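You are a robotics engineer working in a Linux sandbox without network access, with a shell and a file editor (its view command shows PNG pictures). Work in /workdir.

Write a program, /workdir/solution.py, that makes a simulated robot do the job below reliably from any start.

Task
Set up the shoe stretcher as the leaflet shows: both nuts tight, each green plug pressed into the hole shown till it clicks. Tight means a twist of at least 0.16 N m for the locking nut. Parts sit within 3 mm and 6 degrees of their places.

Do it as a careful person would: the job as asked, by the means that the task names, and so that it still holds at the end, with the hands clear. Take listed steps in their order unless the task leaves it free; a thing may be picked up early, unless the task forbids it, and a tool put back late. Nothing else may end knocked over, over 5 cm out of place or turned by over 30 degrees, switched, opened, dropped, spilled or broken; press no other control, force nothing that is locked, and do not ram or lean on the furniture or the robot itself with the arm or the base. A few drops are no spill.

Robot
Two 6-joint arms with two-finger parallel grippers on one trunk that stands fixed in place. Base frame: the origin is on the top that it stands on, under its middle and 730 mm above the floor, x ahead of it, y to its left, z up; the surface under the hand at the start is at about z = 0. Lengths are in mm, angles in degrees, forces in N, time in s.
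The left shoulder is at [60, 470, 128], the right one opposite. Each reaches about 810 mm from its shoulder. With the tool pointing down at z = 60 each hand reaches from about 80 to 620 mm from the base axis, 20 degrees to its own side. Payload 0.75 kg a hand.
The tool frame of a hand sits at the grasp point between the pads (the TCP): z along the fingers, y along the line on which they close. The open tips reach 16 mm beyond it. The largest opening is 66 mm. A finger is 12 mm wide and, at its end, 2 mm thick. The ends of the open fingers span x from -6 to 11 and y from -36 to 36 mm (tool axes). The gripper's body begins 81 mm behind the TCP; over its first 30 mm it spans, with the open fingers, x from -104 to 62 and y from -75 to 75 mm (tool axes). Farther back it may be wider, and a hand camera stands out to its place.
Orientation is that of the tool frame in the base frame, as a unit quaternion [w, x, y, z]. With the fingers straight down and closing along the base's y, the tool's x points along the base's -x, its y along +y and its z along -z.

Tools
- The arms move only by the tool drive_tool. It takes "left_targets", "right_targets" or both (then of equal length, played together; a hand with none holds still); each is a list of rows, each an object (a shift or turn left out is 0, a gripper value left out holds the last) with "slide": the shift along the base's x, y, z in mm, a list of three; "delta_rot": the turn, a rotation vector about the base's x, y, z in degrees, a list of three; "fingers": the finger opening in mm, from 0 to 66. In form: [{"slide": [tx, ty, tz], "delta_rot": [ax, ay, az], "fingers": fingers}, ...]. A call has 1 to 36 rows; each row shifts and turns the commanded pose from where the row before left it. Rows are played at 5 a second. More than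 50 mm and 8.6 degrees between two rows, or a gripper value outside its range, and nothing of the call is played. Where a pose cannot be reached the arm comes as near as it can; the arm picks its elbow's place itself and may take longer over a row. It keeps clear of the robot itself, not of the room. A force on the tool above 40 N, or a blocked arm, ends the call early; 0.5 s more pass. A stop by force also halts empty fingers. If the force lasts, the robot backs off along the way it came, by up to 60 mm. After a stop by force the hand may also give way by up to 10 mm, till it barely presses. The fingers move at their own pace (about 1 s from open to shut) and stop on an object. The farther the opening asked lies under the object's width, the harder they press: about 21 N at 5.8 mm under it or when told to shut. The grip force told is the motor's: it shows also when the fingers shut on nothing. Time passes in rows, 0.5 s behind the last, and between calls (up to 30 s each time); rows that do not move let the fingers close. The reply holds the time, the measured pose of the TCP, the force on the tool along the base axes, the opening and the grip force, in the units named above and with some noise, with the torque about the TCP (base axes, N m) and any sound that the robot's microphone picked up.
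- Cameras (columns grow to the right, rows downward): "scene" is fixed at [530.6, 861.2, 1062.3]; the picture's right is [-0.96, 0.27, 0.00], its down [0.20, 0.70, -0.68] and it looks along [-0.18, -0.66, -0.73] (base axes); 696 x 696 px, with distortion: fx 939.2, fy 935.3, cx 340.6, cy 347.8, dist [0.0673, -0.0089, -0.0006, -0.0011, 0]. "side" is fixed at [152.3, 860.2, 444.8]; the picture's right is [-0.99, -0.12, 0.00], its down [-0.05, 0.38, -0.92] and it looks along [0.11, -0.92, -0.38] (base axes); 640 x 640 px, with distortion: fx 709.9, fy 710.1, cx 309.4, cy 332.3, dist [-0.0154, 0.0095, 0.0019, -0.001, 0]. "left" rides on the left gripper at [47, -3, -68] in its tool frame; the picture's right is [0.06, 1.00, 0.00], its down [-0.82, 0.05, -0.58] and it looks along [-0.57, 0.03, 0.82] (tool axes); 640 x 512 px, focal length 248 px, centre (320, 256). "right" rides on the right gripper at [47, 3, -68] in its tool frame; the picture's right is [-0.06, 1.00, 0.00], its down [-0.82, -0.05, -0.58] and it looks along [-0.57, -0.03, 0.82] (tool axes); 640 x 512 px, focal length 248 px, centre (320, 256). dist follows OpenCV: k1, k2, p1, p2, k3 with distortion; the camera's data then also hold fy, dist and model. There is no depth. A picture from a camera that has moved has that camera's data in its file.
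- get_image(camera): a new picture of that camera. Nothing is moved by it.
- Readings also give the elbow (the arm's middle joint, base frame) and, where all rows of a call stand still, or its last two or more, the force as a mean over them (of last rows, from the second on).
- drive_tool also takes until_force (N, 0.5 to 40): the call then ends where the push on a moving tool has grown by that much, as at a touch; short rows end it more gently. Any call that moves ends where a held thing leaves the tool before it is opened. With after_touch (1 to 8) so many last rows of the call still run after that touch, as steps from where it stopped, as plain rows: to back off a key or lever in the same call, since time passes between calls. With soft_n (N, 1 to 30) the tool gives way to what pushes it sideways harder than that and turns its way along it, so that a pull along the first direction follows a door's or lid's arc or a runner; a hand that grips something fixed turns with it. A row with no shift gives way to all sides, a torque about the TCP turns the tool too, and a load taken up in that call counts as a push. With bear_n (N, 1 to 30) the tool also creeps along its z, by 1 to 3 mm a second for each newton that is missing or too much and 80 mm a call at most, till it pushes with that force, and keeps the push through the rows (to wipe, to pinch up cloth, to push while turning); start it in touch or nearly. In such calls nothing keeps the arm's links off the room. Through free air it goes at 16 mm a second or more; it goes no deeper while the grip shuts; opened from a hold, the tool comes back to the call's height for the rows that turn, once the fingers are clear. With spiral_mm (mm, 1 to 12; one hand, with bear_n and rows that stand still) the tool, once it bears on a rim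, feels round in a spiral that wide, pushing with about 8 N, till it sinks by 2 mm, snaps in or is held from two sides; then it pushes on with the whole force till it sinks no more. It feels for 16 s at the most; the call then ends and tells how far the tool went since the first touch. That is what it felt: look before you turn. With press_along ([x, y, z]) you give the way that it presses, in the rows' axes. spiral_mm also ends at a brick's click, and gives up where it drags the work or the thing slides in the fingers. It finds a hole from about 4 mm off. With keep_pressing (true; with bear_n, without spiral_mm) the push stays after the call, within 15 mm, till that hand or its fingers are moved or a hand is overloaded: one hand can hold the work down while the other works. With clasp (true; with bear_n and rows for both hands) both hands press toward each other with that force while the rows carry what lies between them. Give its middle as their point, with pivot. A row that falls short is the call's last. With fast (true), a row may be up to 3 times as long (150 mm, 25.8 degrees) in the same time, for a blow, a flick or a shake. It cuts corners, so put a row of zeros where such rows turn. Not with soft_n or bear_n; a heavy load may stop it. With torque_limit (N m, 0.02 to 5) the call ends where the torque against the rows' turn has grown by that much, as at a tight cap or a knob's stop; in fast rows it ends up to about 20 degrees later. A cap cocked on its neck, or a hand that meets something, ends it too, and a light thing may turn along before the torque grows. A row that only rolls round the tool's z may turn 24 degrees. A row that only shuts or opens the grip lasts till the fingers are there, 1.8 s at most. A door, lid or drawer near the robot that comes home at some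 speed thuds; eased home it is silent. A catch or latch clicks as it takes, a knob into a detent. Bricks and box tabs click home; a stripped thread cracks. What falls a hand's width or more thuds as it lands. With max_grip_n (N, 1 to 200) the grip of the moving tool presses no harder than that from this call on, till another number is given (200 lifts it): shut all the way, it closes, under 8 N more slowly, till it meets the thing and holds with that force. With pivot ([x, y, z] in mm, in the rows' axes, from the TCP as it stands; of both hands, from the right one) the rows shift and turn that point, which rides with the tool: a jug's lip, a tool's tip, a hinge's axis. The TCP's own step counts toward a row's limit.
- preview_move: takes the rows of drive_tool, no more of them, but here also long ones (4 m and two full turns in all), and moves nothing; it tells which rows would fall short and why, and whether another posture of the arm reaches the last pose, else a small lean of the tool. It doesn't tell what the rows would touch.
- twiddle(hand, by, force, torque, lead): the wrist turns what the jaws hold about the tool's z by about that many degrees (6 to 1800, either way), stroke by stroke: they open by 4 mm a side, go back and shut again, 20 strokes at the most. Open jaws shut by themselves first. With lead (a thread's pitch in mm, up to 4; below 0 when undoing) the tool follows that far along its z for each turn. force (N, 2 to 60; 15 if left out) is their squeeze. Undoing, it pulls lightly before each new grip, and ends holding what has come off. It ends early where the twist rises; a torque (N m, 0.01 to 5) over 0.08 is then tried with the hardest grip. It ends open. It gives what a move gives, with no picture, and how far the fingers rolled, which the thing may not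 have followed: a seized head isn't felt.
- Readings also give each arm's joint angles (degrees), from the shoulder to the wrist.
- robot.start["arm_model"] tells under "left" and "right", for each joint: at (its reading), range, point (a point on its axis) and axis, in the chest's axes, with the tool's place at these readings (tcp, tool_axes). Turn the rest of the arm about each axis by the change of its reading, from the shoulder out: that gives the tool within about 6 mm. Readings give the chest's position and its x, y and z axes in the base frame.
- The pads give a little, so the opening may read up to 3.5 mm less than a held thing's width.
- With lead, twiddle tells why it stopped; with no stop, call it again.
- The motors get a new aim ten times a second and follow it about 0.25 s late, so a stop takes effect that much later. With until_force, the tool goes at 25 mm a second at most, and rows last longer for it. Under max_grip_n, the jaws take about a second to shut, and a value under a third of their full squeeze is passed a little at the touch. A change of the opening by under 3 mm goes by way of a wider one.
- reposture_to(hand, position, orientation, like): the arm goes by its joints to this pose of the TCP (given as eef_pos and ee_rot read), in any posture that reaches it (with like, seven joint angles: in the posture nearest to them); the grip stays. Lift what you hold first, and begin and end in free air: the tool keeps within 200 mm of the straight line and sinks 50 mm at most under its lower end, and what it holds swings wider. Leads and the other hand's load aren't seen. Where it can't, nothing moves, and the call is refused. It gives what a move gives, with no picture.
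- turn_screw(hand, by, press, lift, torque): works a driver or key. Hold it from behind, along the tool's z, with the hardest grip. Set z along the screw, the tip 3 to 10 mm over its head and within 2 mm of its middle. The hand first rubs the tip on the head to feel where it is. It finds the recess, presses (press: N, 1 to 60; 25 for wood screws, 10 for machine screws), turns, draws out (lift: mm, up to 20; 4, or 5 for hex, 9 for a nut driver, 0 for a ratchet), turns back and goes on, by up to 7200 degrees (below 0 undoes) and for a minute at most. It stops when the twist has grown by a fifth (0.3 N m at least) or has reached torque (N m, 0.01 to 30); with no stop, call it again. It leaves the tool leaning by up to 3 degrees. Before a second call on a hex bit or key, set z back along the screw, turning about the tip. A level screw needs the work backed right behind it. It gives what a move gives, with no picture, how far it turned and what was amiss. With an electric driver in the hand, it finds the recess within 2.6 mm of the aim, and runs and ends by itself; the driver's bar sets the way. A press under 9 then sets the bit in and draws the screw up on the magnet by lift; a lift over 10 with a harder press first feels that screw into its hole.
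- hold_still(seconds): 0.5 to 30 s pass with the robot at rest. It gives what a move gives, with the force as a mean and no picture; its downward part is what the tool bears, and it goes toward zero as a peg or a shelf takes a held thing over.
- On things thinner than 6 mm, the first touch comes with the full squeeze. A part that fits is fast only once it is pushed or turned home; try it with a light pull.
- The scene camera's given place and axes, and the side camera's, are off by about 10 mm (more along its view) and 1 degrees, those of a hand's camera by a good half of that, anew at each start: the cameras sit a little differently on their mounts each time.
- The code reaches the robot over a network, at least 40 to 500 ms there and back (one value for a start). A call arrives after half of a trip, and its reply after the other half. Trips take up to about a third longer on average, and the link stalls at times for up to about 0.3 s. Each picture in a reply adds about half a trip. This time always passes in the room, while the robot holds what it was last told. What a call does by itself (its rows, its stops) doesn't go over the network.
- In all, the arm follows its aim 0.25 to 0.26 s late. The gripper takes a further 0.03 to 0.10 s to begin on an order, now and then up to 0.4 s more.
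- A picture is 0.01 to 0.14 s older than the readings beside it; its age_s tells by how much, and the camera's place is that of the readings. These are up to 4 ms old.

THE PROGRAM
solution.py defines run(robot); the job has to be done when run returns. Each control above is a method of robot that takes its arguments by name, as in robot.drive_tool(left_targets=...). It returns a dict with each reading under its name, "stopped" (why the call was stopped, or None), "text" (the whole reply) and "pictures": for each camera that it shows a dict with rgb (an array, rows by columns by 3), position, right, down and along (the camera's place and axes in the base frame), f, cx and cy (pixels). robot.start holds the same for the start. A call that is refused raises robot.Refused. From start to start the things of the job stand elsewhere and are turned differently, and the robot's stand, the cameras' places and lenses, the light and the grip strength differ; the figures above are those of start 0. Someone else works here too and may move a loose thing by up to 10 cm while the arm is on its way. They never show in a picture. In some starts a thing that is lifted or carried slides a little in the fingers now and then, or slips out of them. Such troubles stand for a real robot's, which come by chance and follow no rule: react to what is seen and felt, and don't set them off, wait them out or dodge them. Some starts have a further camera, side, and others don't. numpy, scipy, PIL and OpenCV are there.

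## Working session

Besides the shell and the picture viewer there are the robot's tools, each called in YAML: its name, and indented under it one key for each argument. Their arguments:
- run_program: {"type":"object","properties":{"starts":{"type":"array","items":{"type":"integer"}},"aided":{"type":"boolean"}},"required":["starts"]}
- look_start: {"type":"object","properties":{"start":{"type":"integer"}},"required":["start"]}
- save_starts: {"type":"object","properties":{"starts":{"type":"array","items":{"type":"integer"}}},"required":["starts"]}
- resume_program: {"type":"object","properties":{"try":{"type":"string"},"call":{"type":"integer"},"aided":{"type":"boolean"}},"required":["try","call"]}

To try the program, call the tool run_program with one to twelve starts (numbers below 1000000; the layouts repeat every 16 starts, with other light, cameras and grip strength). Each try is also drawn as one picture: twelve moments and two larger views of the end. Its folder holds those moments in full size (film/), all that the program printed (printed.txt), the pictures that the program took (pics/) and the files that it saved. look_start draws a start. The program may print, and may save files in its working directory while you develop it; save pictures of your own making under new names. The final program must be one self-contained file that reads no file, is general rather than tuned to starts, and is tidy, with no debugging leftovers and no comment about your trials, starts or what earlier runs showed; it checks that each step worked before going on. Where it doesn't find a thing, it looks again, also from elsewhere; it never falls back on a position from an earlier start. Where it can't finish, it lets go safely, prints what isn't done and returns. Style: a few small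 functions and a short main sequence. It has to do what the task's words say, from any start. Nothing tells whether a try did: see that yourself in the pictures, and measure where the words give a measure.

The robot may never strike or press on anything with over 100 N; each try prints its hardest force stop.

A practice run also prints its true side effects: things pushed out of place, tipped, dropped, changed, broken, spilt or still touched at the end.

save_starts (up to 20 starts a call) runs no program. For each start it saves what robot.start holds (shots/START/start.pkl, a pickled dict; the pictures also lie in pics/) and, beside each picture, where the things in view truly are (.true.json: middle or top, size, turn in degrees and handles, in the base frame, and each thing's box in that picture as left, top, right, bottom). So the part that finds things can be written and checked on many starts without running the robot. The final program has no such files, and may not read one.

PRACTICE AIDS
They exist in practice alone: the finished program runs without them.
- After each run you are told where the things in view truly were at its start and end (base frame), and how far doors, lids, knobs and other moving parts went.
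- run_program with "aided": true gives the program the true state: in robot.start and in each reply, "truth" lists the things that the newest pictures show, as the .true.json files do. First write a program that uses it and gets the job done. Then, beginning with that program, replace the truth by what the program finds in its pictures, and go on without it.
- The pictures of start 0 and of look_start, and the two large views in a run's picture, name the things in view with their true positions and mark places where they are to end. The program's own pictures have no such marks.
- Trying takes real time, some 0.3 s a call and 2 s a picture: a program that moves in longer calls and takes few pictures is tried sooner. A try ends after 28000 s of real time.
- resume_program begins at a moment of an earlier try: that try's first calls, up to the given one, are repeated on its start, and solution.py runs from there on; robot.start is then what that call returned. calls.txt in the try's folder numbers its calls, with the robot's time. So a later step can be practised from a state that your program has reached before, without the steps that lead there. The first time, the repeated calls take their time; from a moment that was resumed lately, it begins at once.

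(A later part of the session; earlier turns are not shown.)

```bash
cd /workdir && cat src/a_geom.py src/b_fit.py
```

```text
import copy
import itertools

import cv2
import numpy as np
from scipy.spatial import ConvexHull
from scipy.spatial.transform import Rotation

cv2.setNumThreads(1)
X, Y, Z = np.eye(3)


# ---------------------------------------------------------------- poses (4 x 4 matrices; mm and degrees)

def unit(v):
    return v / np.maximum(np.linalg.norm(v, axis=-1, keepdims=True), 1e-9)


def pose(rotation=np.eye(3), place=(0, 0, 0)):
    T = np.eye(4)
    T[:3, :3], T[:3, 3] = rotation, place
    return T


def shift(x=0.0, y=0.0, z=0.0):
    return pose(place=(x, y, z))


def turn(axis, angle):
    return pose(cv2.Rodrigues(np.radians(angle) * np.asarray(axis, float))[0])


def inv(T):
    return pose(T[:3, :3].T, -T[:3, :3].T @ T[:3, 3])


def apply(T, points):
    return np.asarray(points, float) @ T[:3, :3].T + T[:3, 3]


def from_twist(twist):
    return shift(*twist[:3]) @ turn(twist[3:], 1)


def twist_of(T):
    return np.r_[T[:3, 3], Rotation.from_matrix(T[:3, :3]).as_rotvec(degrees=True)]


def difference(A, B):
    """Shift and turn, along the base's axes, that take pose A to pose B."""
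    return twist_of(pose(B[:3, :3] @ A[:3, :3].T, B[:3, 3] - A[:3, 3]))


def moved(T, twist):
    """Pose T shifted, and turned about its own origin, along the base's axes."""
    return pose(turn(twist[3:], 1)[:3, :3] @ T[:3, :3], T[:3, 3] + twist[:3])


def angle_between(a, b):
    return np.degrees(np.arccos(np.clip(unit(a) @ unit(b), -1, 1)))


def swing(a, b):
    """The shortest turn that takes direction a to direction b."""
    axis = np.cross(a, b)
    if np.linalg.norm(axis) < 1e-6:
        axis = np.cross(a, X if abs(unit(a)[0]) < 0.9 else Y)
    return turn(unit(axis), angle_between(a, b))


def heading(v):
    return np.degrees(np.arctan2(v[1], v[0]))


# ---------------------------------------------------------------- fitting shapes to the edges in a picture

# How a thing differs from what is around it, as weights on the five `traits` of a colour.
GREEN, BLUE, YELLOW, RED = (-0.5, 1, -0.5, 0, 0), (-1, 0, 1, 0, 0), (1, 0, -1, 0, 0), (1, -1, 0, 0, 0)
DARK, PALE, PLAIN = (0, 0, 0, -0.1, 0), (0, 0, 0, 0, 0.12), (0, 0, 0, 0, 0)
CONTRAST = np.array([[0.33, 0.33, 0.33], [1.2, -1.2, 0], [0.5, 0.5, -1]], np.float32)


class Solid:
    """A convex piece. It shows its silhouette and its creases that are sharper than `crease` degrees."""

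    def __init__(self, points, tint=PLAIN, crease=180):
        hull = ConvexHull(points)
        face, corner = np.nonzero(hull.neighbors > np.arange(len(hull.neighbors))[:, None])
        normals = np.stack([hull.equations[face, :3], hull.equations[hull.neighbors[face, corner], :3]], 1)
        ends = hull.points[np.stack([hull.simplices[face, (corner + k) % 3] for k in (1, 2)], 1)]
        bend = (normals[:, 0] * normals[:, 1]).sum(1)
        real = bend < 0.99999
        self.ends, self.normals, self.sharp = ends[real], normals[real], bend[real] < np.cos(np.radians(crease))
        self.points, self.tint = hull.points[hull.vertices], tint
        self.planes = np.unique(hull.equations.round(4), axis=0)

    def edges(self, eye):
        """The edges that face the eye: their ends, a direction that points out of the piece, and their tints."""
        facing = ((eye - self.ends[:, :1]) * self.normals).sum(2) > 0
        rim = facing[:, 0] != facing[:, 1]
        seen = rim | (self.sharp & facing[:, 0])
        return self.ends[seen], self.normals[seen].sum(1), np.outer(rim[seen], self.tint)


class Mark:
    """A line on a surface, seen from within `cone` degrees of `normal`. A loop has the tint on its inside."""
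    planes = None

    def __init__(self, points, normal, tint=PLAIN, cone=80, inside=None):
        self.points = np.asarray(points, float)
        self.ends = np.stack([self.points[:-1], self.points[1:]], 1)
        self.outward = self.ends.mean(1) - (self.points.mean(0) if inside is None else inside)
        self.normal, self.tint, self.least = unit(np.asarray(normal, float)), tint, np.cos(np.radians(cone))

    def edges(self, eye):
        seen = unit(eye - self.ends[:, 0]) @ self.normal > self.least
        return self.ends[seen], self.outward[seen], np.tile(self.tint, (seen.sum(), 1))


def hidden(planes, eye, points, margin):
    """Which points lie in or behind a convex piece that is grown by the margin."""
    at_eye = planes[:, :3] @ eye + planes[:, 3] - margin
    at_point = points @ planes[:, :3].T + planes[:, 3] - margin
    with np.errstate(divide="ignore", invalid="ignore"):
        crossing = at_eye / (at_eye - at_point)
    enter = np.where(at_eye > 0, np.where(at_point < 0, crossing, 9), 0).max(1)
    leave = np.where((at_eye <= 0) & (at_point > 0), crossing, 1).min(1)
    return enter < leave


class Picture:
    """A hand camera's picture. `camera` is its pose, and `fingers` marks the pixels that the fingers cover."""

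    def __init__(self, data, gain=1.0):
        self.rgb = data["rgb"].astype(np.float32) * np.float32(gain)
        self.f, self.centre = data["f"], np.array([data["cx"], data["cy"]]) - 0.5
        self.size = np.array(self.rgb.shape[1::-1])
        self.fingers = np.zeros(self.rgb.shape[:2], np.uint8)
        self.camera = np.eye(4)

    def pixels(self, points):
        """Where points that are given in the camera's frame show."""
        return points[..., :2] / np.maximum(points[..., 2:], 1.0) * self.f + self.centre

    def project(self, points):
        return self.pixels(apply(inv(self.camera), points))

    def ray(self, pixel):
        return self.camera[:3, :3] @ unit(np.r_[(np.asarray(pixel) - self.centre) / self.f, 1])

    def at_height(self, pixel, z):
        ray = self.ray(pixel)
        return self.camera[:3, 3] + ray * (z - self.camera[2, 3]) / min(ray[2], -1e-3)

    def clear(self, pixels, border=4):
        """Which pixels lie inside the picture and off the fingers."""
        within = np.clip(pixels, border, self.size - 1 - border)
        column, row = np.moveaxis(np.rint(within).astype(int), -1, 0)
        return (within == pixels).all(-1) & (self.fingers[row, column] == 0)

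    def sample(self, pixels):
        pixels = np.atleast_2d(pixels).astype(np.float32)
        grid = pixels if pixels.ndim == 3 else pixels[None]
        return cv2.remap(self.rgb, grid, None, cv2.INTER_LINEAR, borderMode=cv2.BORDER_REPLICATE).reshape(
            pixels.shape[:-1] + (3,))


def traits(rgb):
    """A colour's shares of red, green and blue, its brightness, and how much it looks like the pale wood."""
    total = rgb.sum(-1, keepdims=True) + 30
    red, yellow = np.moveaxis(-np.diff(np.log(rgb + 5), axis=-1), -1, 0)[..., None]
    pale = np.clip((yellow - 0.14) / 0.1, 0, 1) * np.clip((0.24 - red) / 0.06, 0, 1) * (red > -0.1)
    return np.concatenate([(rgb + 10) / total, np.log(total / 330), pale], -1)


def outline(picture, shape, seen_as, screens=(), most=500):
    """Points on the visible edges of a shape whose pose in the camera's frame is `seen_as`.

    `screens` are pairs of a piece and its pose in the camera's frame that may stand in front.
    Returns the points, the edges' outward normals in the picture, and their tints."""
    eye = inv(seen_as)[:3, 3]
    found = [piece.edges(eye) for piece in shape]
    ends, outward, tints = (np.concatenate(part) for part in zip(*found))
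    on_solid = np.repeat([piece.planes is not None for piece in shape], [len(part[0]) for part in found])
    along, sight = ends[:, 1] - ends[:, 0], ends.mean(1) - eye
    across = np.cross(along, sight)
    length = np.linalg.norm(across, axis=1) / np.maximum((sight ** 2).sum(1), 60.0 ** 2) * picture.f
    total = np.cumsum(length)
    marks = np.arange(1.0, total[-1], 2.5) if len(total) else np.zeros(0)
    edge = np.searchsorted(total, marks)
    points = ends[edge, 1] - along[edge] * ((total[edge] - marks) / length[edge])[:, None]
    in_camera = apply(seen_as, points)
    keep = np.flatnonzero((in_camera[:, 2] > 15) & picture.clear(picture.pixels(in_camera)))
    keep = keep[::len(keep) // most + 1]
    for piece in shape:
        if piece.planes is not None:
            keep = keep[~(on_solid[edge[keep]] & hidden(piece.planes, eye, points[keep], -0.3))]
    for piece, place in screens:
        keep = keep[~hidden(piece.planes, inv(place)[:3, 3], apply(inv(place), in_camera[keep]), 1.0)]
    edge = edge[keep]
    normals = across[edge] * np.where((across[edge] * outward[edge]).sum(1) < 0, -1, 1)[:, None]
    return points[keep], unit((normals @ seen_as[:3, :3].T)[:, :2]), tints[edge]


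def edge_candidates(picture, pixels, normals, tints, reach, count=4):
    """The likeliest edges within reach of each pixel along its normal: how far off they are, and their weights."""
    step = 0.5 if reach < 8 else 1.0
    side = int(2 / step)
    offsets = np.arange(-np.ceil(reach) - 3, np.ceil(reach) + 3.1, step)
    line = pixels[:, None] + offsets[:, None] * normals[:, None]
    tangents = (normals[:, ::-1] * [1, -1])[:, None]
    colours = sum(picture.sample(line + k * tangents) for k in (-1, 0, 1)) / 3
    slope = cv2.Sobel(colours, -1, 1, 0, ksize=1) @ CONTRAST.T / (2 * step)
    slope = np.linalg.norm(cv2.GaussianBlur(slope, (3, 1), 0), axis=2)
    middle, before, after = slope[:, side:-side], slope[:, side - 1:-side - 1], slope[:, side + 1:1 - side]
    look = traits(colours)
    change = ((look[:, :-2 * side] - look[:, 2 * side:]) * tints[:, None]).sum(2)
    weight = np.clip((middle - 1.0) / (3 + 0.05 * colours[:, side:-side].mean(2)), 0, 1.5) ** 0.7
    weight *= np.where(tints.any(1)[:, None], np.clip(0.2 + change / 0.03, 0.02, 1), 0.5)
    weight *= (middle > before) & (middle >= after) & picture.clear(line[:, side:-side], 2)
    where = offsets[side:-side] + 0.5 * step * (before - after) / np.minimum(before - 2 * middle + after, -1e-6)
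    best = np.argsort(-weight, 1)[:, :count]
    return np.take_along_axis(where, best, 1), np.take_along_axis(weight, best, 1)


class Sight:
    """One shape in one picture; its pose in the camera's frame is `before @ correction @ after`."""

    def __init__(self, picture, shape, before, after=np.eye(4), screens=(), most=500):
        self.picture, self.shape, self.before, self.after = picture, shape, before, after
        self.screens, self.most = screens, most

    def measure(self, correction, reach):
        seen_as = self.before @ correction @ self.after
        points, self.normals, tints = outline(self.picture, self.shape, seen_as, self.screens, self.most)
        self.points, self.pixels = apply(self.after, points), self.picture.pixels(apply(seen_as, points))
        self.tinted = tints.any(1)
        if len(points):
            self.offsets, self.weights = edge_candidates(self.picture, self.pixels, self.normals, tints, reach)
        return len(points)

    def equations(self, correction, spread):
        """Each edge point's slope, gap to the edges near it, and weight."""
        T = self.before @ correction
        points = apply(T, self.points)
        gaps = self.offsets - ((self.picture.pixels(points) - self.pixels) * self.normals).sum(1)[:, None]
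        weights = self.weights * np.exp(-0.5 * (gaps / spread) ** 2)
        total = weights.sum(1)
        depth = np.maximum(points[:, 2:], 1.0)
        slope = np.c_[self.normals, -(self.normals * points[:, :2] / depth).sum(1)] * self.picture.f / depth
        slope = slope @ T[:3, :3]
        slope = np.c_[slope, np.radians(np.cross(self.points, slope))]
        return slope, (weights * gaps).sum(1) / (total + 1e-9), total / (total + 0.25)


def spread_of(*sigmas):
    return np.diag(np.square(np.array(sigmas, float)))


class Fit:
    """The correction that best lays the sights on their pictures' edges, given its expected covariance.

    `support` is the share of edge points that found an edge, and `certainty` the inverse covariance."""

    def __init__(self, sights, covariance, reaches):
        self.correction, self.support, self.count = np.eye(4), 0.0, 0
        self.certainty = np.zeros((6, 6))
        prior = np.linalg.inv(covariance)
        for reach in reaches:
            live = [sight for sight in sights if sight.measure(self.correction, reach)]
            if not live:
                self.support, self.count = 0.0, 0
                return
            for spread in np.maximum(reach * np.array([0.6, 0.45, 0.33, 0.25, 0.18, 0.13]), 0.7):
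                parts = [sight.equations(self.correction, spread) for sight in live]
                slope, gap, weight = (np.concatenate(part) for part in zip(*parts))
                weighted = slope.T * weight / (4 * spread ** 2)
                self.certainty = weighted @ slope
                step = np.linalg.solve(self.certainty + prior, weighted @ gap - prior @ twist_of(self.correction))
                self.correction = self.correction @ from_twist(step)
            self.support, self.count = weight.mean() / 0.8, len(weight)
```

```bash
cd /workdir && cat src/c_shapes.py src/d_kin.py
```

```text
# ---------------------------------------------------------------- the shapes of things

def box(x0, x1, y0, y1, z0, z1, chamfer=0.0):
    c = chamfer
    return np.array([*itertools.product((x0, x1), (y0, y1), (z0, z1 - c)),
                     *itertools.product((x0 + c, x1 - c), (y0 + c, y1 - c), (z1,))], float)


def circle(radius, z, sides=20):
    angles = np.linspace(0, 2 * np.pi, sides + 1)
    return np.c_[radius * np.cos(angles), radius * np.sin(angles), np.full(sides + 1, z)]


def lathe(profile, sides=20):
    return np.vstack([circle(radius, z, sides)[1:] for radius, z in profile])


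def station_shape(y):
    wedge = [(x, y + side * half, z) for x, half in ((-60, 2.7), (-20.5, 7)) for side in (1, -1) for z in (40, 48.5)]
    return [Solid(box(-99, 133, y - 39.7, y + 39.7, 28, 40), YELLOW, 60),
            Solid(box(85, 105, y - 5.8, y + 5.8, 40, 78, 2)),
            Solid(lathe([(4, 78), (4, 93), (3, 94)], 12) + [95, y, 0]),
            Solid(box(-70, -20, y + 20, y + 28, 40, 48, 2)),
            Solid(box(-70, -20, y - 28, y - 20, 40, 48, 2)),
            Solid(wedge, YELLOW, 60),
            Solid(lathe([(3.8, -20), (3.8, 50)], 8)[:, [2, 0, 1]] + [0, y, 44.5], DARK)]


BED = [Solid(box(-140, 140, -135, 135, 12, 28, 2), BLUE), *station_shape(72), *station_shape(-72)]
RACK_HOLES = [(-110, y) for y in (240, 300, -240, -300)]
BOARD = [Solid(box(-125, -95, y - 50, y + 50, 12, 22), YELLOW) for y in (270, -270)]
BOARD += [Mark(circle(4, 22, 12) + [x, y, 0], Z, DARK) for x, y in RACK_HOLES]
FURNITURE = np.array([(-155, 155, -420, 420, 12), (-155, 155, 406, 420, 24), (-155, 155, -420, -406, 24),
                      (-125, -95, 220, 320, 22), (-125, -95, -320, -220, 22), (-140, 140, -135, 135, 28),
                      *[(x0, x1, y - half, y + half, top) for y in (72, -72) for x0, x1, half, top in
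                        ((-99, 133, 40, 40), (-70, -20, 28, 48), (-20, 50, 4, 48), (85, 105, 6, 94))]], float)
BOARD += [Mark([(-152, -406, 12), (-152, 406, 12), (152, 406, 12), (152, -406, 12), (-152, -406, 12)], Z, BLUE, 88)]


def floor_at(x, y):
    """The height of the table, the board or the bed."""
    x0, x1, y0, y1, top = FURNITURE.T
    return top[(x0 < x) & (x < x1) & (y0 < y) & (y < y1)].max(initial=0)


def heel_shape(tint):
    """The origin lies under the slot, and the round side points along x."""
    arc = np.radians(np.linspace(-90, 90, 9))
    points = []
    for z, half, flat, round_end in ((0, 25, -27, 33), (6, 26, -29.1, 34.5), (20, 25.3, -29.8, 34.1), (30, 24, -27.2, 32.5),
                                     (39.3, 20.4, -24, 27.2)):
        points += [(flat, half, z), (flat, -half, z)]
        points += [(round_end - 1.08 * half * (1 - np.cos(a)), half * np.sin(a), z) for a in arc]
    slot = [(10.6 * a, 6.3 * b, 39.3) for a, b in ((1, 1), (1, -1), (-1, -1), (-1, 1), (1, 1))]
    return [Solid(points, tint, 50), Mark(slot, Z, DARK, inside=(0, 0, 39.3))]


def toe_holes(length, bulge):
    """The far and the near hole."""
    return np.array([(-43, 16 * bulge, 40.6), (-85, 16 * bulge, 33)]) - [(0, 0, 1.3), (0, 0, 3)] * np.array(length < 130)


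def toe_shape(length, bulge, tint):
    """The origin lies at the foot of the back end of the flat side, and the toe points along -x."""
    ribs = [(0, 31.1, 51.7), (0.12, 33.8, 49), (0.25, 36.2, 44.7), (0.4, 37.7, 41.6), (0.55, 38, 38.7), (0.7, 35.6, 34.3),
            (0.82, 30.4, 30), (0.92, 22.4, 25.6), (0.97, 14.3, 22.6), (1, 6.8, 17.6)]
    section = [(0, 0), (0, 1), (0.32, 1), (0.65, 0.953), (0.867, 0.828), (0.962, 0.657), (1, 0.29), (0.99, 0)]
    points = [(-length * along, bulge * width * a, height * b) for along, width, height in ribs for a, b in section]
    return [Solid(points, tint, 50)] + [Mark(circle(5.7, 0, 12) + hole, Z, DARK, 50) for hole in toe_holes(length, bulge)]


NUT = [Solid(lathe([(14.2, 4.5), (14.2, 13.7), (13.4, 15)], 24)), Solid(lathe([(8.2, 0), (8.2, 4.5)], 12), YELLOW),
       Mark(circle(6.5, 15.6), Z, YELLOW), Mark(circle(4.4, 15.6), Z, DARK),
       Mark(circle(8.2, 0), -Z, YELLOW), Mark(circle(4.4, 0), -Z, DARK)]
PLUG = [Solid(lathe([(9.9, 6.8), (9.9, 15.4), (9.1, 17.3), (7, 20.2), (3, 21.8)]), GREEN, 70),
        Solid(lathe([(2.9, 0), (2.9, 7)], 10), GREEN)]

FINGER_EDGE = np.array([(17.4, 18.1, -25), (8.6, 1, 16.3), (8.6, 0, 16.3), (-1.5, 0, 16.3), (-23.6, 6.2, -45)])
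FINGER_PIECES = [np.r_[FINGER_EDGE, [(-1.5, 1, 16.3), (-23.6, 27, -45), (19, 5, -32), (19, 21, -32)]],
                 np.array([(x, y, z) for x, z in ((18, -28), (29, -40), (32, -52), (27, -66), (-30, -66), (-24, -45))
                           for y in (5 - (z + 28) / 10, 21 - (z + 28) / 2.2)]),
                 box(-30, 27, 8, 42, -81, -62)]


def finger_edges(opening):
    lines = []
    for side in (1, -1):
        line = (FINGER_EDGE + [0, opening / 2, 0]) * [1, side, 1]
        inside = np.array([0, side * (opening / 2 + 14), -30])
        lines += [Mark(part, (1, 0, -1), DARK, 170, inside) for part in (line[:2], line[2:])]
    return lines


def finger_mask(picture, mount, opening):
    mask = np.zeros_like(picture.fingers)
    for piece, side in itertools.product(FINGER_PIECES, (1, -1)):
        pixels = picture.pixels(apply(inv(mount), (piece + [0, opening / 2, 0]) * [1, side, 1]))
        cv2.fillConvexPoly(mask, cv2.convexHull(np.clip(pixels, -9000, 9000).round().astype(np.int32)), 1)
    return cv2.dilate(mask, np.ones((7, 7), np.uint8))




# ---------------------------------------------------------------- the arms' joints

UPPER_ARM, FOREARM, HAND = np.array([59.55, 0, 300]), 300.0, 199.7
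LOWEST, HIGHEST = np.array([[-175, -104, 14, -175, -105, -175], [175, 70, 178, 175, 126, 175]], float)


class Chain:
    """The six joints of one arm: waist, shoulder, elbow, forearm roll, wrist pitch and wrist roll."""

    def __init__(self, side):
        self.side, self.shoulder = side, np.array([60, 470.0 * side, 128])
        self.axes = np.array([-side * Z, Y, Y, -side * Z, Y, -side * Z])
        self.links = np.array([self.shoulder, (0, 0, 0), UPPER_ARM, FOREARM * Z, (0, 0, 0), (0, 0, 0)])

    def frames(self, angles):
        steps = [shift(*link) @ turn(axis, angle) for link, axis, angle in zip(self.links, self.axes, angles)]
        return list(itertools.accumulate(steps, np.matmul))

    def tool(self, angles):
        return self.frames(angles)[-1] @ shift(z=HAND)

    def slopes(self, angles):
        """How the tool shifts and turns for each degree of each joint."""
        frames = np.array(self.frames(angles))
        axes = np.einsum("nij,nj->ni", frames[:, :3, :3], self.axes)
        return np.c_[np.radians(np.cross(axes, apply(frames[-1], HAND * Z) - frames[:, :3, 3])), axes].T

    def angles(self, tool):
        """The joint angles for a pose, or for a stack of poses, with the elbow up and the wrist bent down."""
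        x, y, z = np.moveaxis(tool[..., :3, 3] - HAND * tool[..., :3, 2] - self.shoulder, -1, 0)
        upper, crook = np.linalg.norm(UPPER_ARM), np.arctan2(UPPER_ARM[0], UPPER_ARM[2])
        bend = np.arccos(np.clip((x * x + y * y + z * z - upper ** 2 - FOREARM ** 2) / (2 * upper * FOREARM), -1, 1))
        waist, elbow = np.arctan2(y, x), bend + crook
        shoulder = np.arctan2(np.hypot(x, y), z) - crook - np.arctan2(FOREARM * np.sin(bend), upper + FOREARM * np.cos(bend))
        forearm = Rotation.from_euler("ZY", np.stack([waist, shoulder + elbow], -1)).as_matrix()
        wrist = np.swapaxes(forearm, -1, -2) @ tool[..., :3, :3]
        roll, spin = np.arctan2(wrist[..., 1, 2], wrist[..., 0, 2]), np.arctan2(wrist[..., 2, 1], -wrist[..., 2, 0])
        pitch = np.arccos(np.clip(wrist[..., 2, 2], -1, 1))
        return np.degrees(np.stack([waist, shoulder, elbow, roll, pitch, spin], -1)) * self.axes.sum(1)

    def margin(self, tool):
        """How many degrees are left to the nearest joint limit."""
        angles = self.angles(tool)
        return np.minimum(angles - LOWEST, HIGHEST - angles).min(-1)
```

```bash
cd /workdir && cat src/e_arm.py src/f_find.py
```

```text
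# ---------------------------------------------------------------- one arm, steered in the bed's frame

DOWN = turn(Y, 180)
FRICTION = np.array([0.1, 0.55, 0.27, 0.18, 0.17, 0.1])
PASSING = slice(20, 26)
CREAM = np.array([190, 180, 160])


def droop(angles):
    """How many degrees each joint sinks under the arm's weight."""
    upper, fore, hand = np.sin(np.radians(np.cumsum(angles[..., [1, 2, 4]], -1) + [11, 0, 0])).T
    return np.stack([0 * hand, 1.05 * upper + 0.45 * fore, 0.45 * fore + 0.2 * hand, 0 * hand, 0.15 * hand, 0 * hand], -1)


def camera_pose(data):
    return pose(Rotation.from_matrix(np.array([data["right"], data["down"], data["along"]]).T).as_matrix(), data["position"])


class Arm:
    """The readings are off by some degrees, so each picture of the bed refines `errors`: the place of the base (6),
    the joints' offsets (6), the tool's seat (6), the links' bending (2), and offsets that pass with the posture (6)."""

    def __init__(self, robot, name, side):
        self.robot, self.name, self.side, self.chain = robot, name, side, Chain(side)
        self.read(robot.start)
        self.aim, self.lead = self.angles - droop(self.angles), np.zeros(6)
        self.told_mount = inv(self.chain.tool(self.angles)) @ camera_pose(robot.start["pictures"][name])
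        self.mount, self.gain, self.base = self.told_mount, np.ones(3), np.eye(4)
        self.errors, self.looked_from = np.zeros(26), self.angles
        self.covariance = spread_of(25, 25, 1, 0.1, 0.1, 3, *[2.5] * 6, 1, 1, 1, 0.4, 0.4, 0.4, 0.5, 0.5, *[0.15] * 6)

    def read(self, reply):
        w, x, y, z = reply[self.name + "_ee_rot"]
        told = pose(Rotation.from_quat([x, y, z, w]).as_matrix(), reply[self.name + "_eef_pos"])
        self.angles, self.opening, self.reply = self.chain.angles(told), reply[self.name + "_opening"], reply

    def offsets(self, angles, errors):
        return errors[6:12] + errors[PASSING] + droop(angles) * [0, errors[18], errors[19], 0, 0, 0]

    def tool_at(self, angles, errors):
        tool = self.chain.tool(angles + self.offsets(angles, errors))
        return self.base @ from_twist(errors[:6]) @ tool @ from_twist(errors[12:18])

    @property
    def tool(self):
        return self.tool_at(self.angles, self.errors)

    def angles_for(self, tool):
        """The joint readings at which the tool has this pose, or this stack of poses."""
        true = self.chain.angles(inv(self.base @ from_twist(self.errors[:6])) @ tool @ inv(from_twist(self.errors[12:18])))
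        return true - self.offsets(true, self.errors)

    def picture(self):
        data = self.robot.get_image(camera=self.name)["pictures"][self.name]
        self.angles = self.chain.angles(camera_pose(data) @ inv(self.told_mount))
        picture = Picture(data, self.gain)
        picture.camera, picture.fingers = self.tool @ self.mount, finger_mask(picture, self.mount, self.opening)
        return picture

    def find_mount(self, picture):
        """Measure from the fingers' edges where the camera sits on the hand."""
        sight = Sight(picture, finger_edges(self.opening), np.eye(4), inv(self.told_mount))
        picture.fingers = np.zeros_like(picture.fingers)
        fit = Fit([sight], spread_of(8, 8, 8, 0.7, 0.7, 0.7), (50, 25, 12, 5, 3))
        self.mount = self.told_mount @ inv(fit.correction)
        picture.camera, picture.fingers = self.tool @ self.mount, finger_mask(picture, self.mount, self.opening)
        return fit.support

    def locate(self, picture, landmarks, screens=()):
        """Refine the arm's errors and the picture's pose from the landmarks; `screens` may hide parts of them."""
        fade = np.ones(26)
        fade[PASSING] = np.exp(-np.linalg.norm(self.angles - self.looked_from) / 25)
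        errors = self.errors * fade
        covariance = self.covariance * np.outer(fade, fade) + np.diag(0.15 ** 2 * (1 - fade ** 2))
        camera = self.tool_at(self.angles, errors) @ self.mount
        slopes = np.array([twist_of(inv(self.tool_at(self.angles, errors + step) @ self.mount) @ camera)
                           for step in np.eye(26) * 0.01]).T / 0.01
        expected = slopes @ covariance @ slopes.T + spread_of(0.3, 0.3, 0.3, 0.08, 0.08, 0.08)
        doubt = np.sqrt(np.trace(expected[:3, :3]) + 20 * np.trace(expected[3:, 3:]))
        reaches = [reach for reach in (30, 18, 10, 6) if reach < 2 * doubt] + [4, 2.5]
        screens = [(piece, inv(camera) @ place) for piece, place in screens]
        fit = Fit([Sight(picture, landmarks, np.eye(4), inv(camera), screens)], expected, reaches)
        if fit.support > 0.5:
            gain = covariance @ slopes.T @ np.linalg.inv(expected)
            errors = errors + gain @ twist_of(fit.correction)
            covariance = covariance - gain @ (expected - np.linalg.inv(np.linalg.inv(expected) + fit.certainty)) @ gain.T
            camera = camera @ inv(fit.correction)
        self.errors, self.covariance, self.looked_from, picture.camera = errors, covariance, self.angles, camera
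        return fit

    def find_bed(self, picture):
        """Take the bed's frame from the largest blue patch, and the camera's colours from the board around it."""
        cells = np.stack(np.meshgrid(np.arange(0, 700, 5.0), np.arange(-500, 500, 5.0), [28.0]), -1)[:, :, 0]
        pixels = picture.project(apply(self.base, cells))
        blue = np.where(picture.clear(pixels), traits(picture.sample(pixels)) @ BLUE, np.nan)
        blue = np.nan_to_num(blue - np.nanmean(blue))
        match = cv2.blur(blue, (56, 54)) - 0.5 * cv2.blur(blue, (60, 90))
        middle = cells[np.unravel_index(match.argmax(), match.shape)] * [1, 1, 0]
        guesses = []
        for yaw, x, y in itertools.product((0, -15, 15), (0, -25, 25), (0, -25, 25)):
            guess = copy.copy(self)
            guess.base = inv(shift(*middle) @ shift(x, y) @ turn(Z, yaw))
            guesses.append((guess.locate(copy.copy(picture), BED + BOARD).support, guess.base))
            if guesses[-1][0] > 0.8:
                break
        support, base = max(guesses, key=lambda guess: guess[0])
        if support < 0.6:
            return False
        self.base = base
        self.locate(picture, BED + BOARD)
        pixels = picture.project([(x, side * y, 12) for x in range(-145, 150, 10) for y in range(150, 220, 10) for side in (1, -1)])
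        colours = picture.sample(pixels[picture.clear(pixels)])
        self.gain = CREAM / np.median(colours[colours[:, 2] >= np.median(colours[:, 2])], 0)
        return True

    def play(self, aims, fingers=None, **options):
        """Send the motors through these joint angles, one row each. Returns why the robot stopped, if it did."""
        for first in range(0, len(aims), 36):
            chunk, before = aims[first:first + 36], self.angles
            tools = [self.chain.tool(angles) for angles in [self.aim, *chunk]]
            rows = [dict(slide=list(step[:3]), delta_rot=list(step[3:])) for step in map(difference, tools, tools[1:])]
            if fingers is not None:
                rows[0]["fingers"] = float(fingers)
            self.read(self.robot.drive_tool(**{self.name + "_targets": rows}, **options))
            if self.reply["stopped"]:
                self.aim, self.lead = self.angles, np.clip(droop(self.angles), -FRICTION, FRICTION)
                return self.reply["stopped"]
            self.aim = chunk[-1]

    def follow(self, path, pace=1.0, **options):
        """Go through these joint readings, easing in and out, and leading each joint by its friction."""
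        path, start = np.array([self.angles, *path]), self.angles
        tools = [self.chain.tool(angles) for angles in path]
        steps = np.array(list(map(difference, tools, tools[1:])))
        length = np.r_[0, np.cumsum(np.maximum(np.linalg.norm(steps[:, :3], axis=1) / 40,
                                               np.linalg.norm(steps[:, 3:], axis=1) / 6.5) + 1e-6)]
        count = int(length[-1] / pace + min(2, np.sqrt(3 * length[-1] / pace))) + 1
        speeds = np.minimum(np.minimum(np.arange(1, count + 1), np.arange(count, 0, -1)), 3)
        marks = np.cumsum(speeds) / speeds.sum() * length[-1]
        rows = np.array([np.interp(marks, length, joint) for joint in path.T]).T
        bias = self.aim + droop(start) - start - self.lead
        aims, lead = [], self.lead
        for row, step in zip(rows, np.diff([start, *rows], axis=0)):
            lead = np.clip(lead + 12 * step, -FRICTION, FRICTION)
            aims.append(row - droop(row) + lead + bias * np.exp(-np.linalg.norm(row - start) / 25))
        stopped = self.play(aims + aims[-1:] * int(length[-1] > 0.5), **options)
        if not stopped:
            self.lead = lead
        return stopped

    def line(self, goal, pace=1.0, **options):
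        """Move the tool straight to a pose."""
        start = self.tool
        step = difference(start, goal)
        count = int(max(np.linalg.norm(step[:3]) / 15, np.linalg.norm(step[3:]) / 5)) + 1
        return self.follow(self.angles_for(np.array([moved(start, step * k / count) for k in range(1, count + 1)])), pace, **options)

    def swing_to(self, goal, pace=1.0, **options):
        """Move by the joints to a pose."""
        return self.follow(np.linspace(self.angles, self.angles_for(goal), 12)[1:], pace, **options)

    def settle(self, goal, tolerance=(0.5, 0.5, 1.0), tries=5):
        """Correct the pose until the tool is within the tolerances along x, y and z, and within a degree."""
        for _ in range(tries):
            error = difference(self.tool, goal)
            if (abs(error[:3]) < tolerance).all() and np.linalg.norm(error[3:]) < 1:
                return True
            if self.line(goal):
                break
        return False

    def nudge(self, held, goal, tolerance=0.4, tries=4):
        """Bring a held pose over the goal by the wrist alone, which moves the tool in finer steps than the arm."""
        def error_at(angles):
            return difference(self.tool_at(angles, self.errors) @ held, goal)[[0, 1, 5]]

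        for _ in range(tries):
            error = error_at(self.angles)
            if (abs(error) < [tolerance, tolerance, 1]).all():
                return True
            slopes = np.array([error - error_at(self.angles + step) for step in np.eye(6)[3:]]).T
            self.follow([self.angles + np.r_[0, 0, 0, np.clip(np.linalg.solve(slopes, error), -2, 2)]])
        return False

    def grip(self, opening, **options):
        return self.play([self.aim] * 2, opening, **options)


# ---------------------------------------------------------------- finding the parts

class Kind:
    """A kind of part. Its body shows at least so much of the first of its tints.
    `ups` are its directions that may point up while it rests, the usual one first."""

    def __init__(self, name, shape, tints, least, ups, count=1):
        self.name, self.shape, self.tints, self.least, self.count = name, shape, tints, least, count
        self.body, self.ups, self.round = shape[0], unit(np.array(ups, float)), count > 1
        self.points = np.vstack([piece.points for piece in shape])
        self.middle = (self.body.points.min(0) + self.body.points.max(0)) / 2
        self.size = np.ptp(self.body.points, axis=0).max()

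    def resting(self, up, yaw, place):
        """The pose in which it lies on whatever is at that place."""
        T = turn(Z, yaw) @ swing(up, Z) @ shift(*-self.middle)
        return shift(place[0], place[1], floor_at(*place[:2]) - apply(T, self.points)[:, 2].min()) @ T


class Thing:
    """A part, fitted to the pictures from a guess of its pose that may be off by so many mm and degrees."""

    def __init__(self, kind, guess, pictures, spread, reaches, screens=()):
        about = shift(*apply(guess, kind.middle))
        sights = [Sight(picture, kind.shape, inv(picture.camera) @ about, inv(about) @ guess,
                        [(piece, inv(picture.camera) @ place) for piece, place in screens], 250) for picture in pictures]
        fit = Fit(sights, spread_of(*spread), reaches)
        self.kind, self.pose, self.count = kind, about @ fit.correction @ inv(about) @ guess, fit.count
        self.middle = apply(self.pose, kind.middle)
        inner = apply(self.pose, kind.middle + 0.7 * (kind.body.points - kind.middle))
        pixels = [picture.project(inner) for picture in pictures]
        colours = np.vstack([picture.sample(uv)[picture.clear(uv)] for picture, uv in zip(pictures, pixels)])
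        coloured = len(colours) > 0 and np.percentile(traits(colours) @ kind.tints[0], 60) > kind.least
        self.support = fit.support if coloured and fit.count > 15 else 0.0

    def covers(self, point, margin):
        """Whether a point lies over or under the part."""
        corners = apply(self.pose, self.kind.points)[:, :2].astype(np.float32)
        return cv2.pointPolygonTest(cv2.convexHull(corners), tuple(map(float, point[:2])), True) > -margin


def tilted(*angles):
    return [turn(Y, angle)[:3, 2] for angle in angles]


def block_kinds(wood, tint, least, bulge):
    sides = [Z, Y, -Y, X, -X, -Z]
    return [Kind(f"{wood} heel block", heel_shape(tint), [tint], least, sides),
            Kind(f"long {wood} toe block", toe_shape(140, -bulge, tint), [tint], least, sides),
            Kind(f"short {wood} toe block", toe_shape(120, bulge, tint), [tint], least, sides)]


PALE_BLOCKS, DARK_BLOCKS = block_kinds("pale", PALE, 0.05, 1), block_kinds("dark", RED, 0.14, -1)
NUTS = Kind("locking nut", NUT, [DARK, YELLOW], -0.015, tilted(0, 90, 180, 45, 135), 2)
PLUGS = Kind("plug", PLUG, [GREEN], 0.12, tilted(0, 90, 180, 45, 135), 4)
FAMILIES = [DARK_BLOCKS, PALE_BLOCKS, [PLUGS], [NUTS]]


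def patches(kind, pictures):
    """Places on the table where the kind's colour stands out, the clearest first."""
    cells = np.stack(np.meshgrid(np.arange(-290, 260, 3.0), np.arange(-620, 620, 3.0), [0.0]), -1)[:, :, 0]
    cells[..., 2] = 14 if kind.round else 32
    contrast = np.zeros(cells.shape[:2])
    for picture, tint in itertools.product(pictures, kind.tints):
        pixels = picture.project(cells)
        seen = (picture.clear(pixels) & (unit(cells - picture.camera[:3, 3])[..., 2] < -0.55)).astype(float)
        level = traits(picture.sample(pixels)) @ tint * seen
        near, wide = (cv2.GaussianBlur(level, (0, 0), k) / (cv2.GaussianBlur(seen, (0, 0), k) + 1e-6)
                      for k in np.array([1, 2.5]) * (2 if kind.round else 4))
        contrast = np.maximum(contrast, (near - wide) * seen)
    peaks = (contrast > 0.012) & (contrast == cv2.dilate(contrast, np.ones((9, 9))))
    return cells[peaks][np.argsort(-contrast[peaks])]


def guesses(kind, ups, picture, place):
    """For each way to lie, the pose near the place whose outline best fits the colours; the best first."""
    steps = np.linspace(-0.4, 0.4, 17) * kind.size
    offsets = np.array(list(itertools.product(steps, steps, [0])))
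    width = 0.05 * kind.size * picture.f / np.linalg.norm(place - picture.camera[:3, 3]) + 1
    found = []
    for up in ups:
        for yaw in range(0, 360, 12 if not kind.round else 360 if abs(up[2]) > 0.99 else 45):
            T = kind.resting(up, yaw, place)
            points, normals, tints = outline(picture, kind.shape, inv(picture.camera) @ T, most=60)
            if len(points) > 10:
                pixels = picture.project(apply(T, points) + offsets[:, None])
                change = traits(picture.sample(pixels - width * normals)) - traits(picture.sample(pixels + width * normals))
                score = (np.clip((change * tints).sum(2) / 0.04, -0.5, 1) * picture.clear(pixels)).mean(1)
                found.append((score.max(), shift(*offsets[score.argmax()]) @ T))
    return [T for _, T in sorted(found, key=lambda guess: -guess[0])]


def views_of(place, radius, pictures):
    """The pictures that show most of a place, the best first."""
    def worth(picture):
        shown = picture.clear(picture.project(np.vstack([circle(k * radius, 0) for k in (0.4, 1)]) + place)).mean()
        return shown ** 2 * np.clip(unit(picture.camera[:3, 3] - place)[2], 0, 1) * 300 / np.linalg.norm(picture.camera[:3, 3] - place)

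    return [picture for picture in sorted(pictures, key=worth, reverse=True) if worth(picture) > 0.15]


def search(kinds, pictures, things, toppled=False):
    """Add to the things those of the kinds that are still missing and show in the pictures."""
    for place in patches(kinds[0], pictures)[:60]:
        missing = [kind for kind in kinds if sum(thing.kind is kind for thing in things) < kind.count]
        if not missing:
            break
        views = views_of(place, 0.6 * max(kind.size for kind in missing), pictures)[:2]
        if not views or any(thing.covers(place, 10) for thing in things if thing.kind in kinds or kinds[0] is NUTS):
            continue
        fits = [Thing(kind, guess, views, (8, 8, 6, 8, 8, 8), (4, 2.5) if kind.round else (10, 6, 4, 2.5))
                for kind in missing for guess in guesses(kind, kind.ups[:9 if toppled or kind.round else 1], views[0], place)[:3]]
        best = max(fits, key=lambda fit: fit.support, default=None)
        TRIED.append((place, fits))
        if best and best.support > 0.7 and not any(thing.covers(best.middle, 0) for thing in things):
            things.append(best)
TRIED=[]
```

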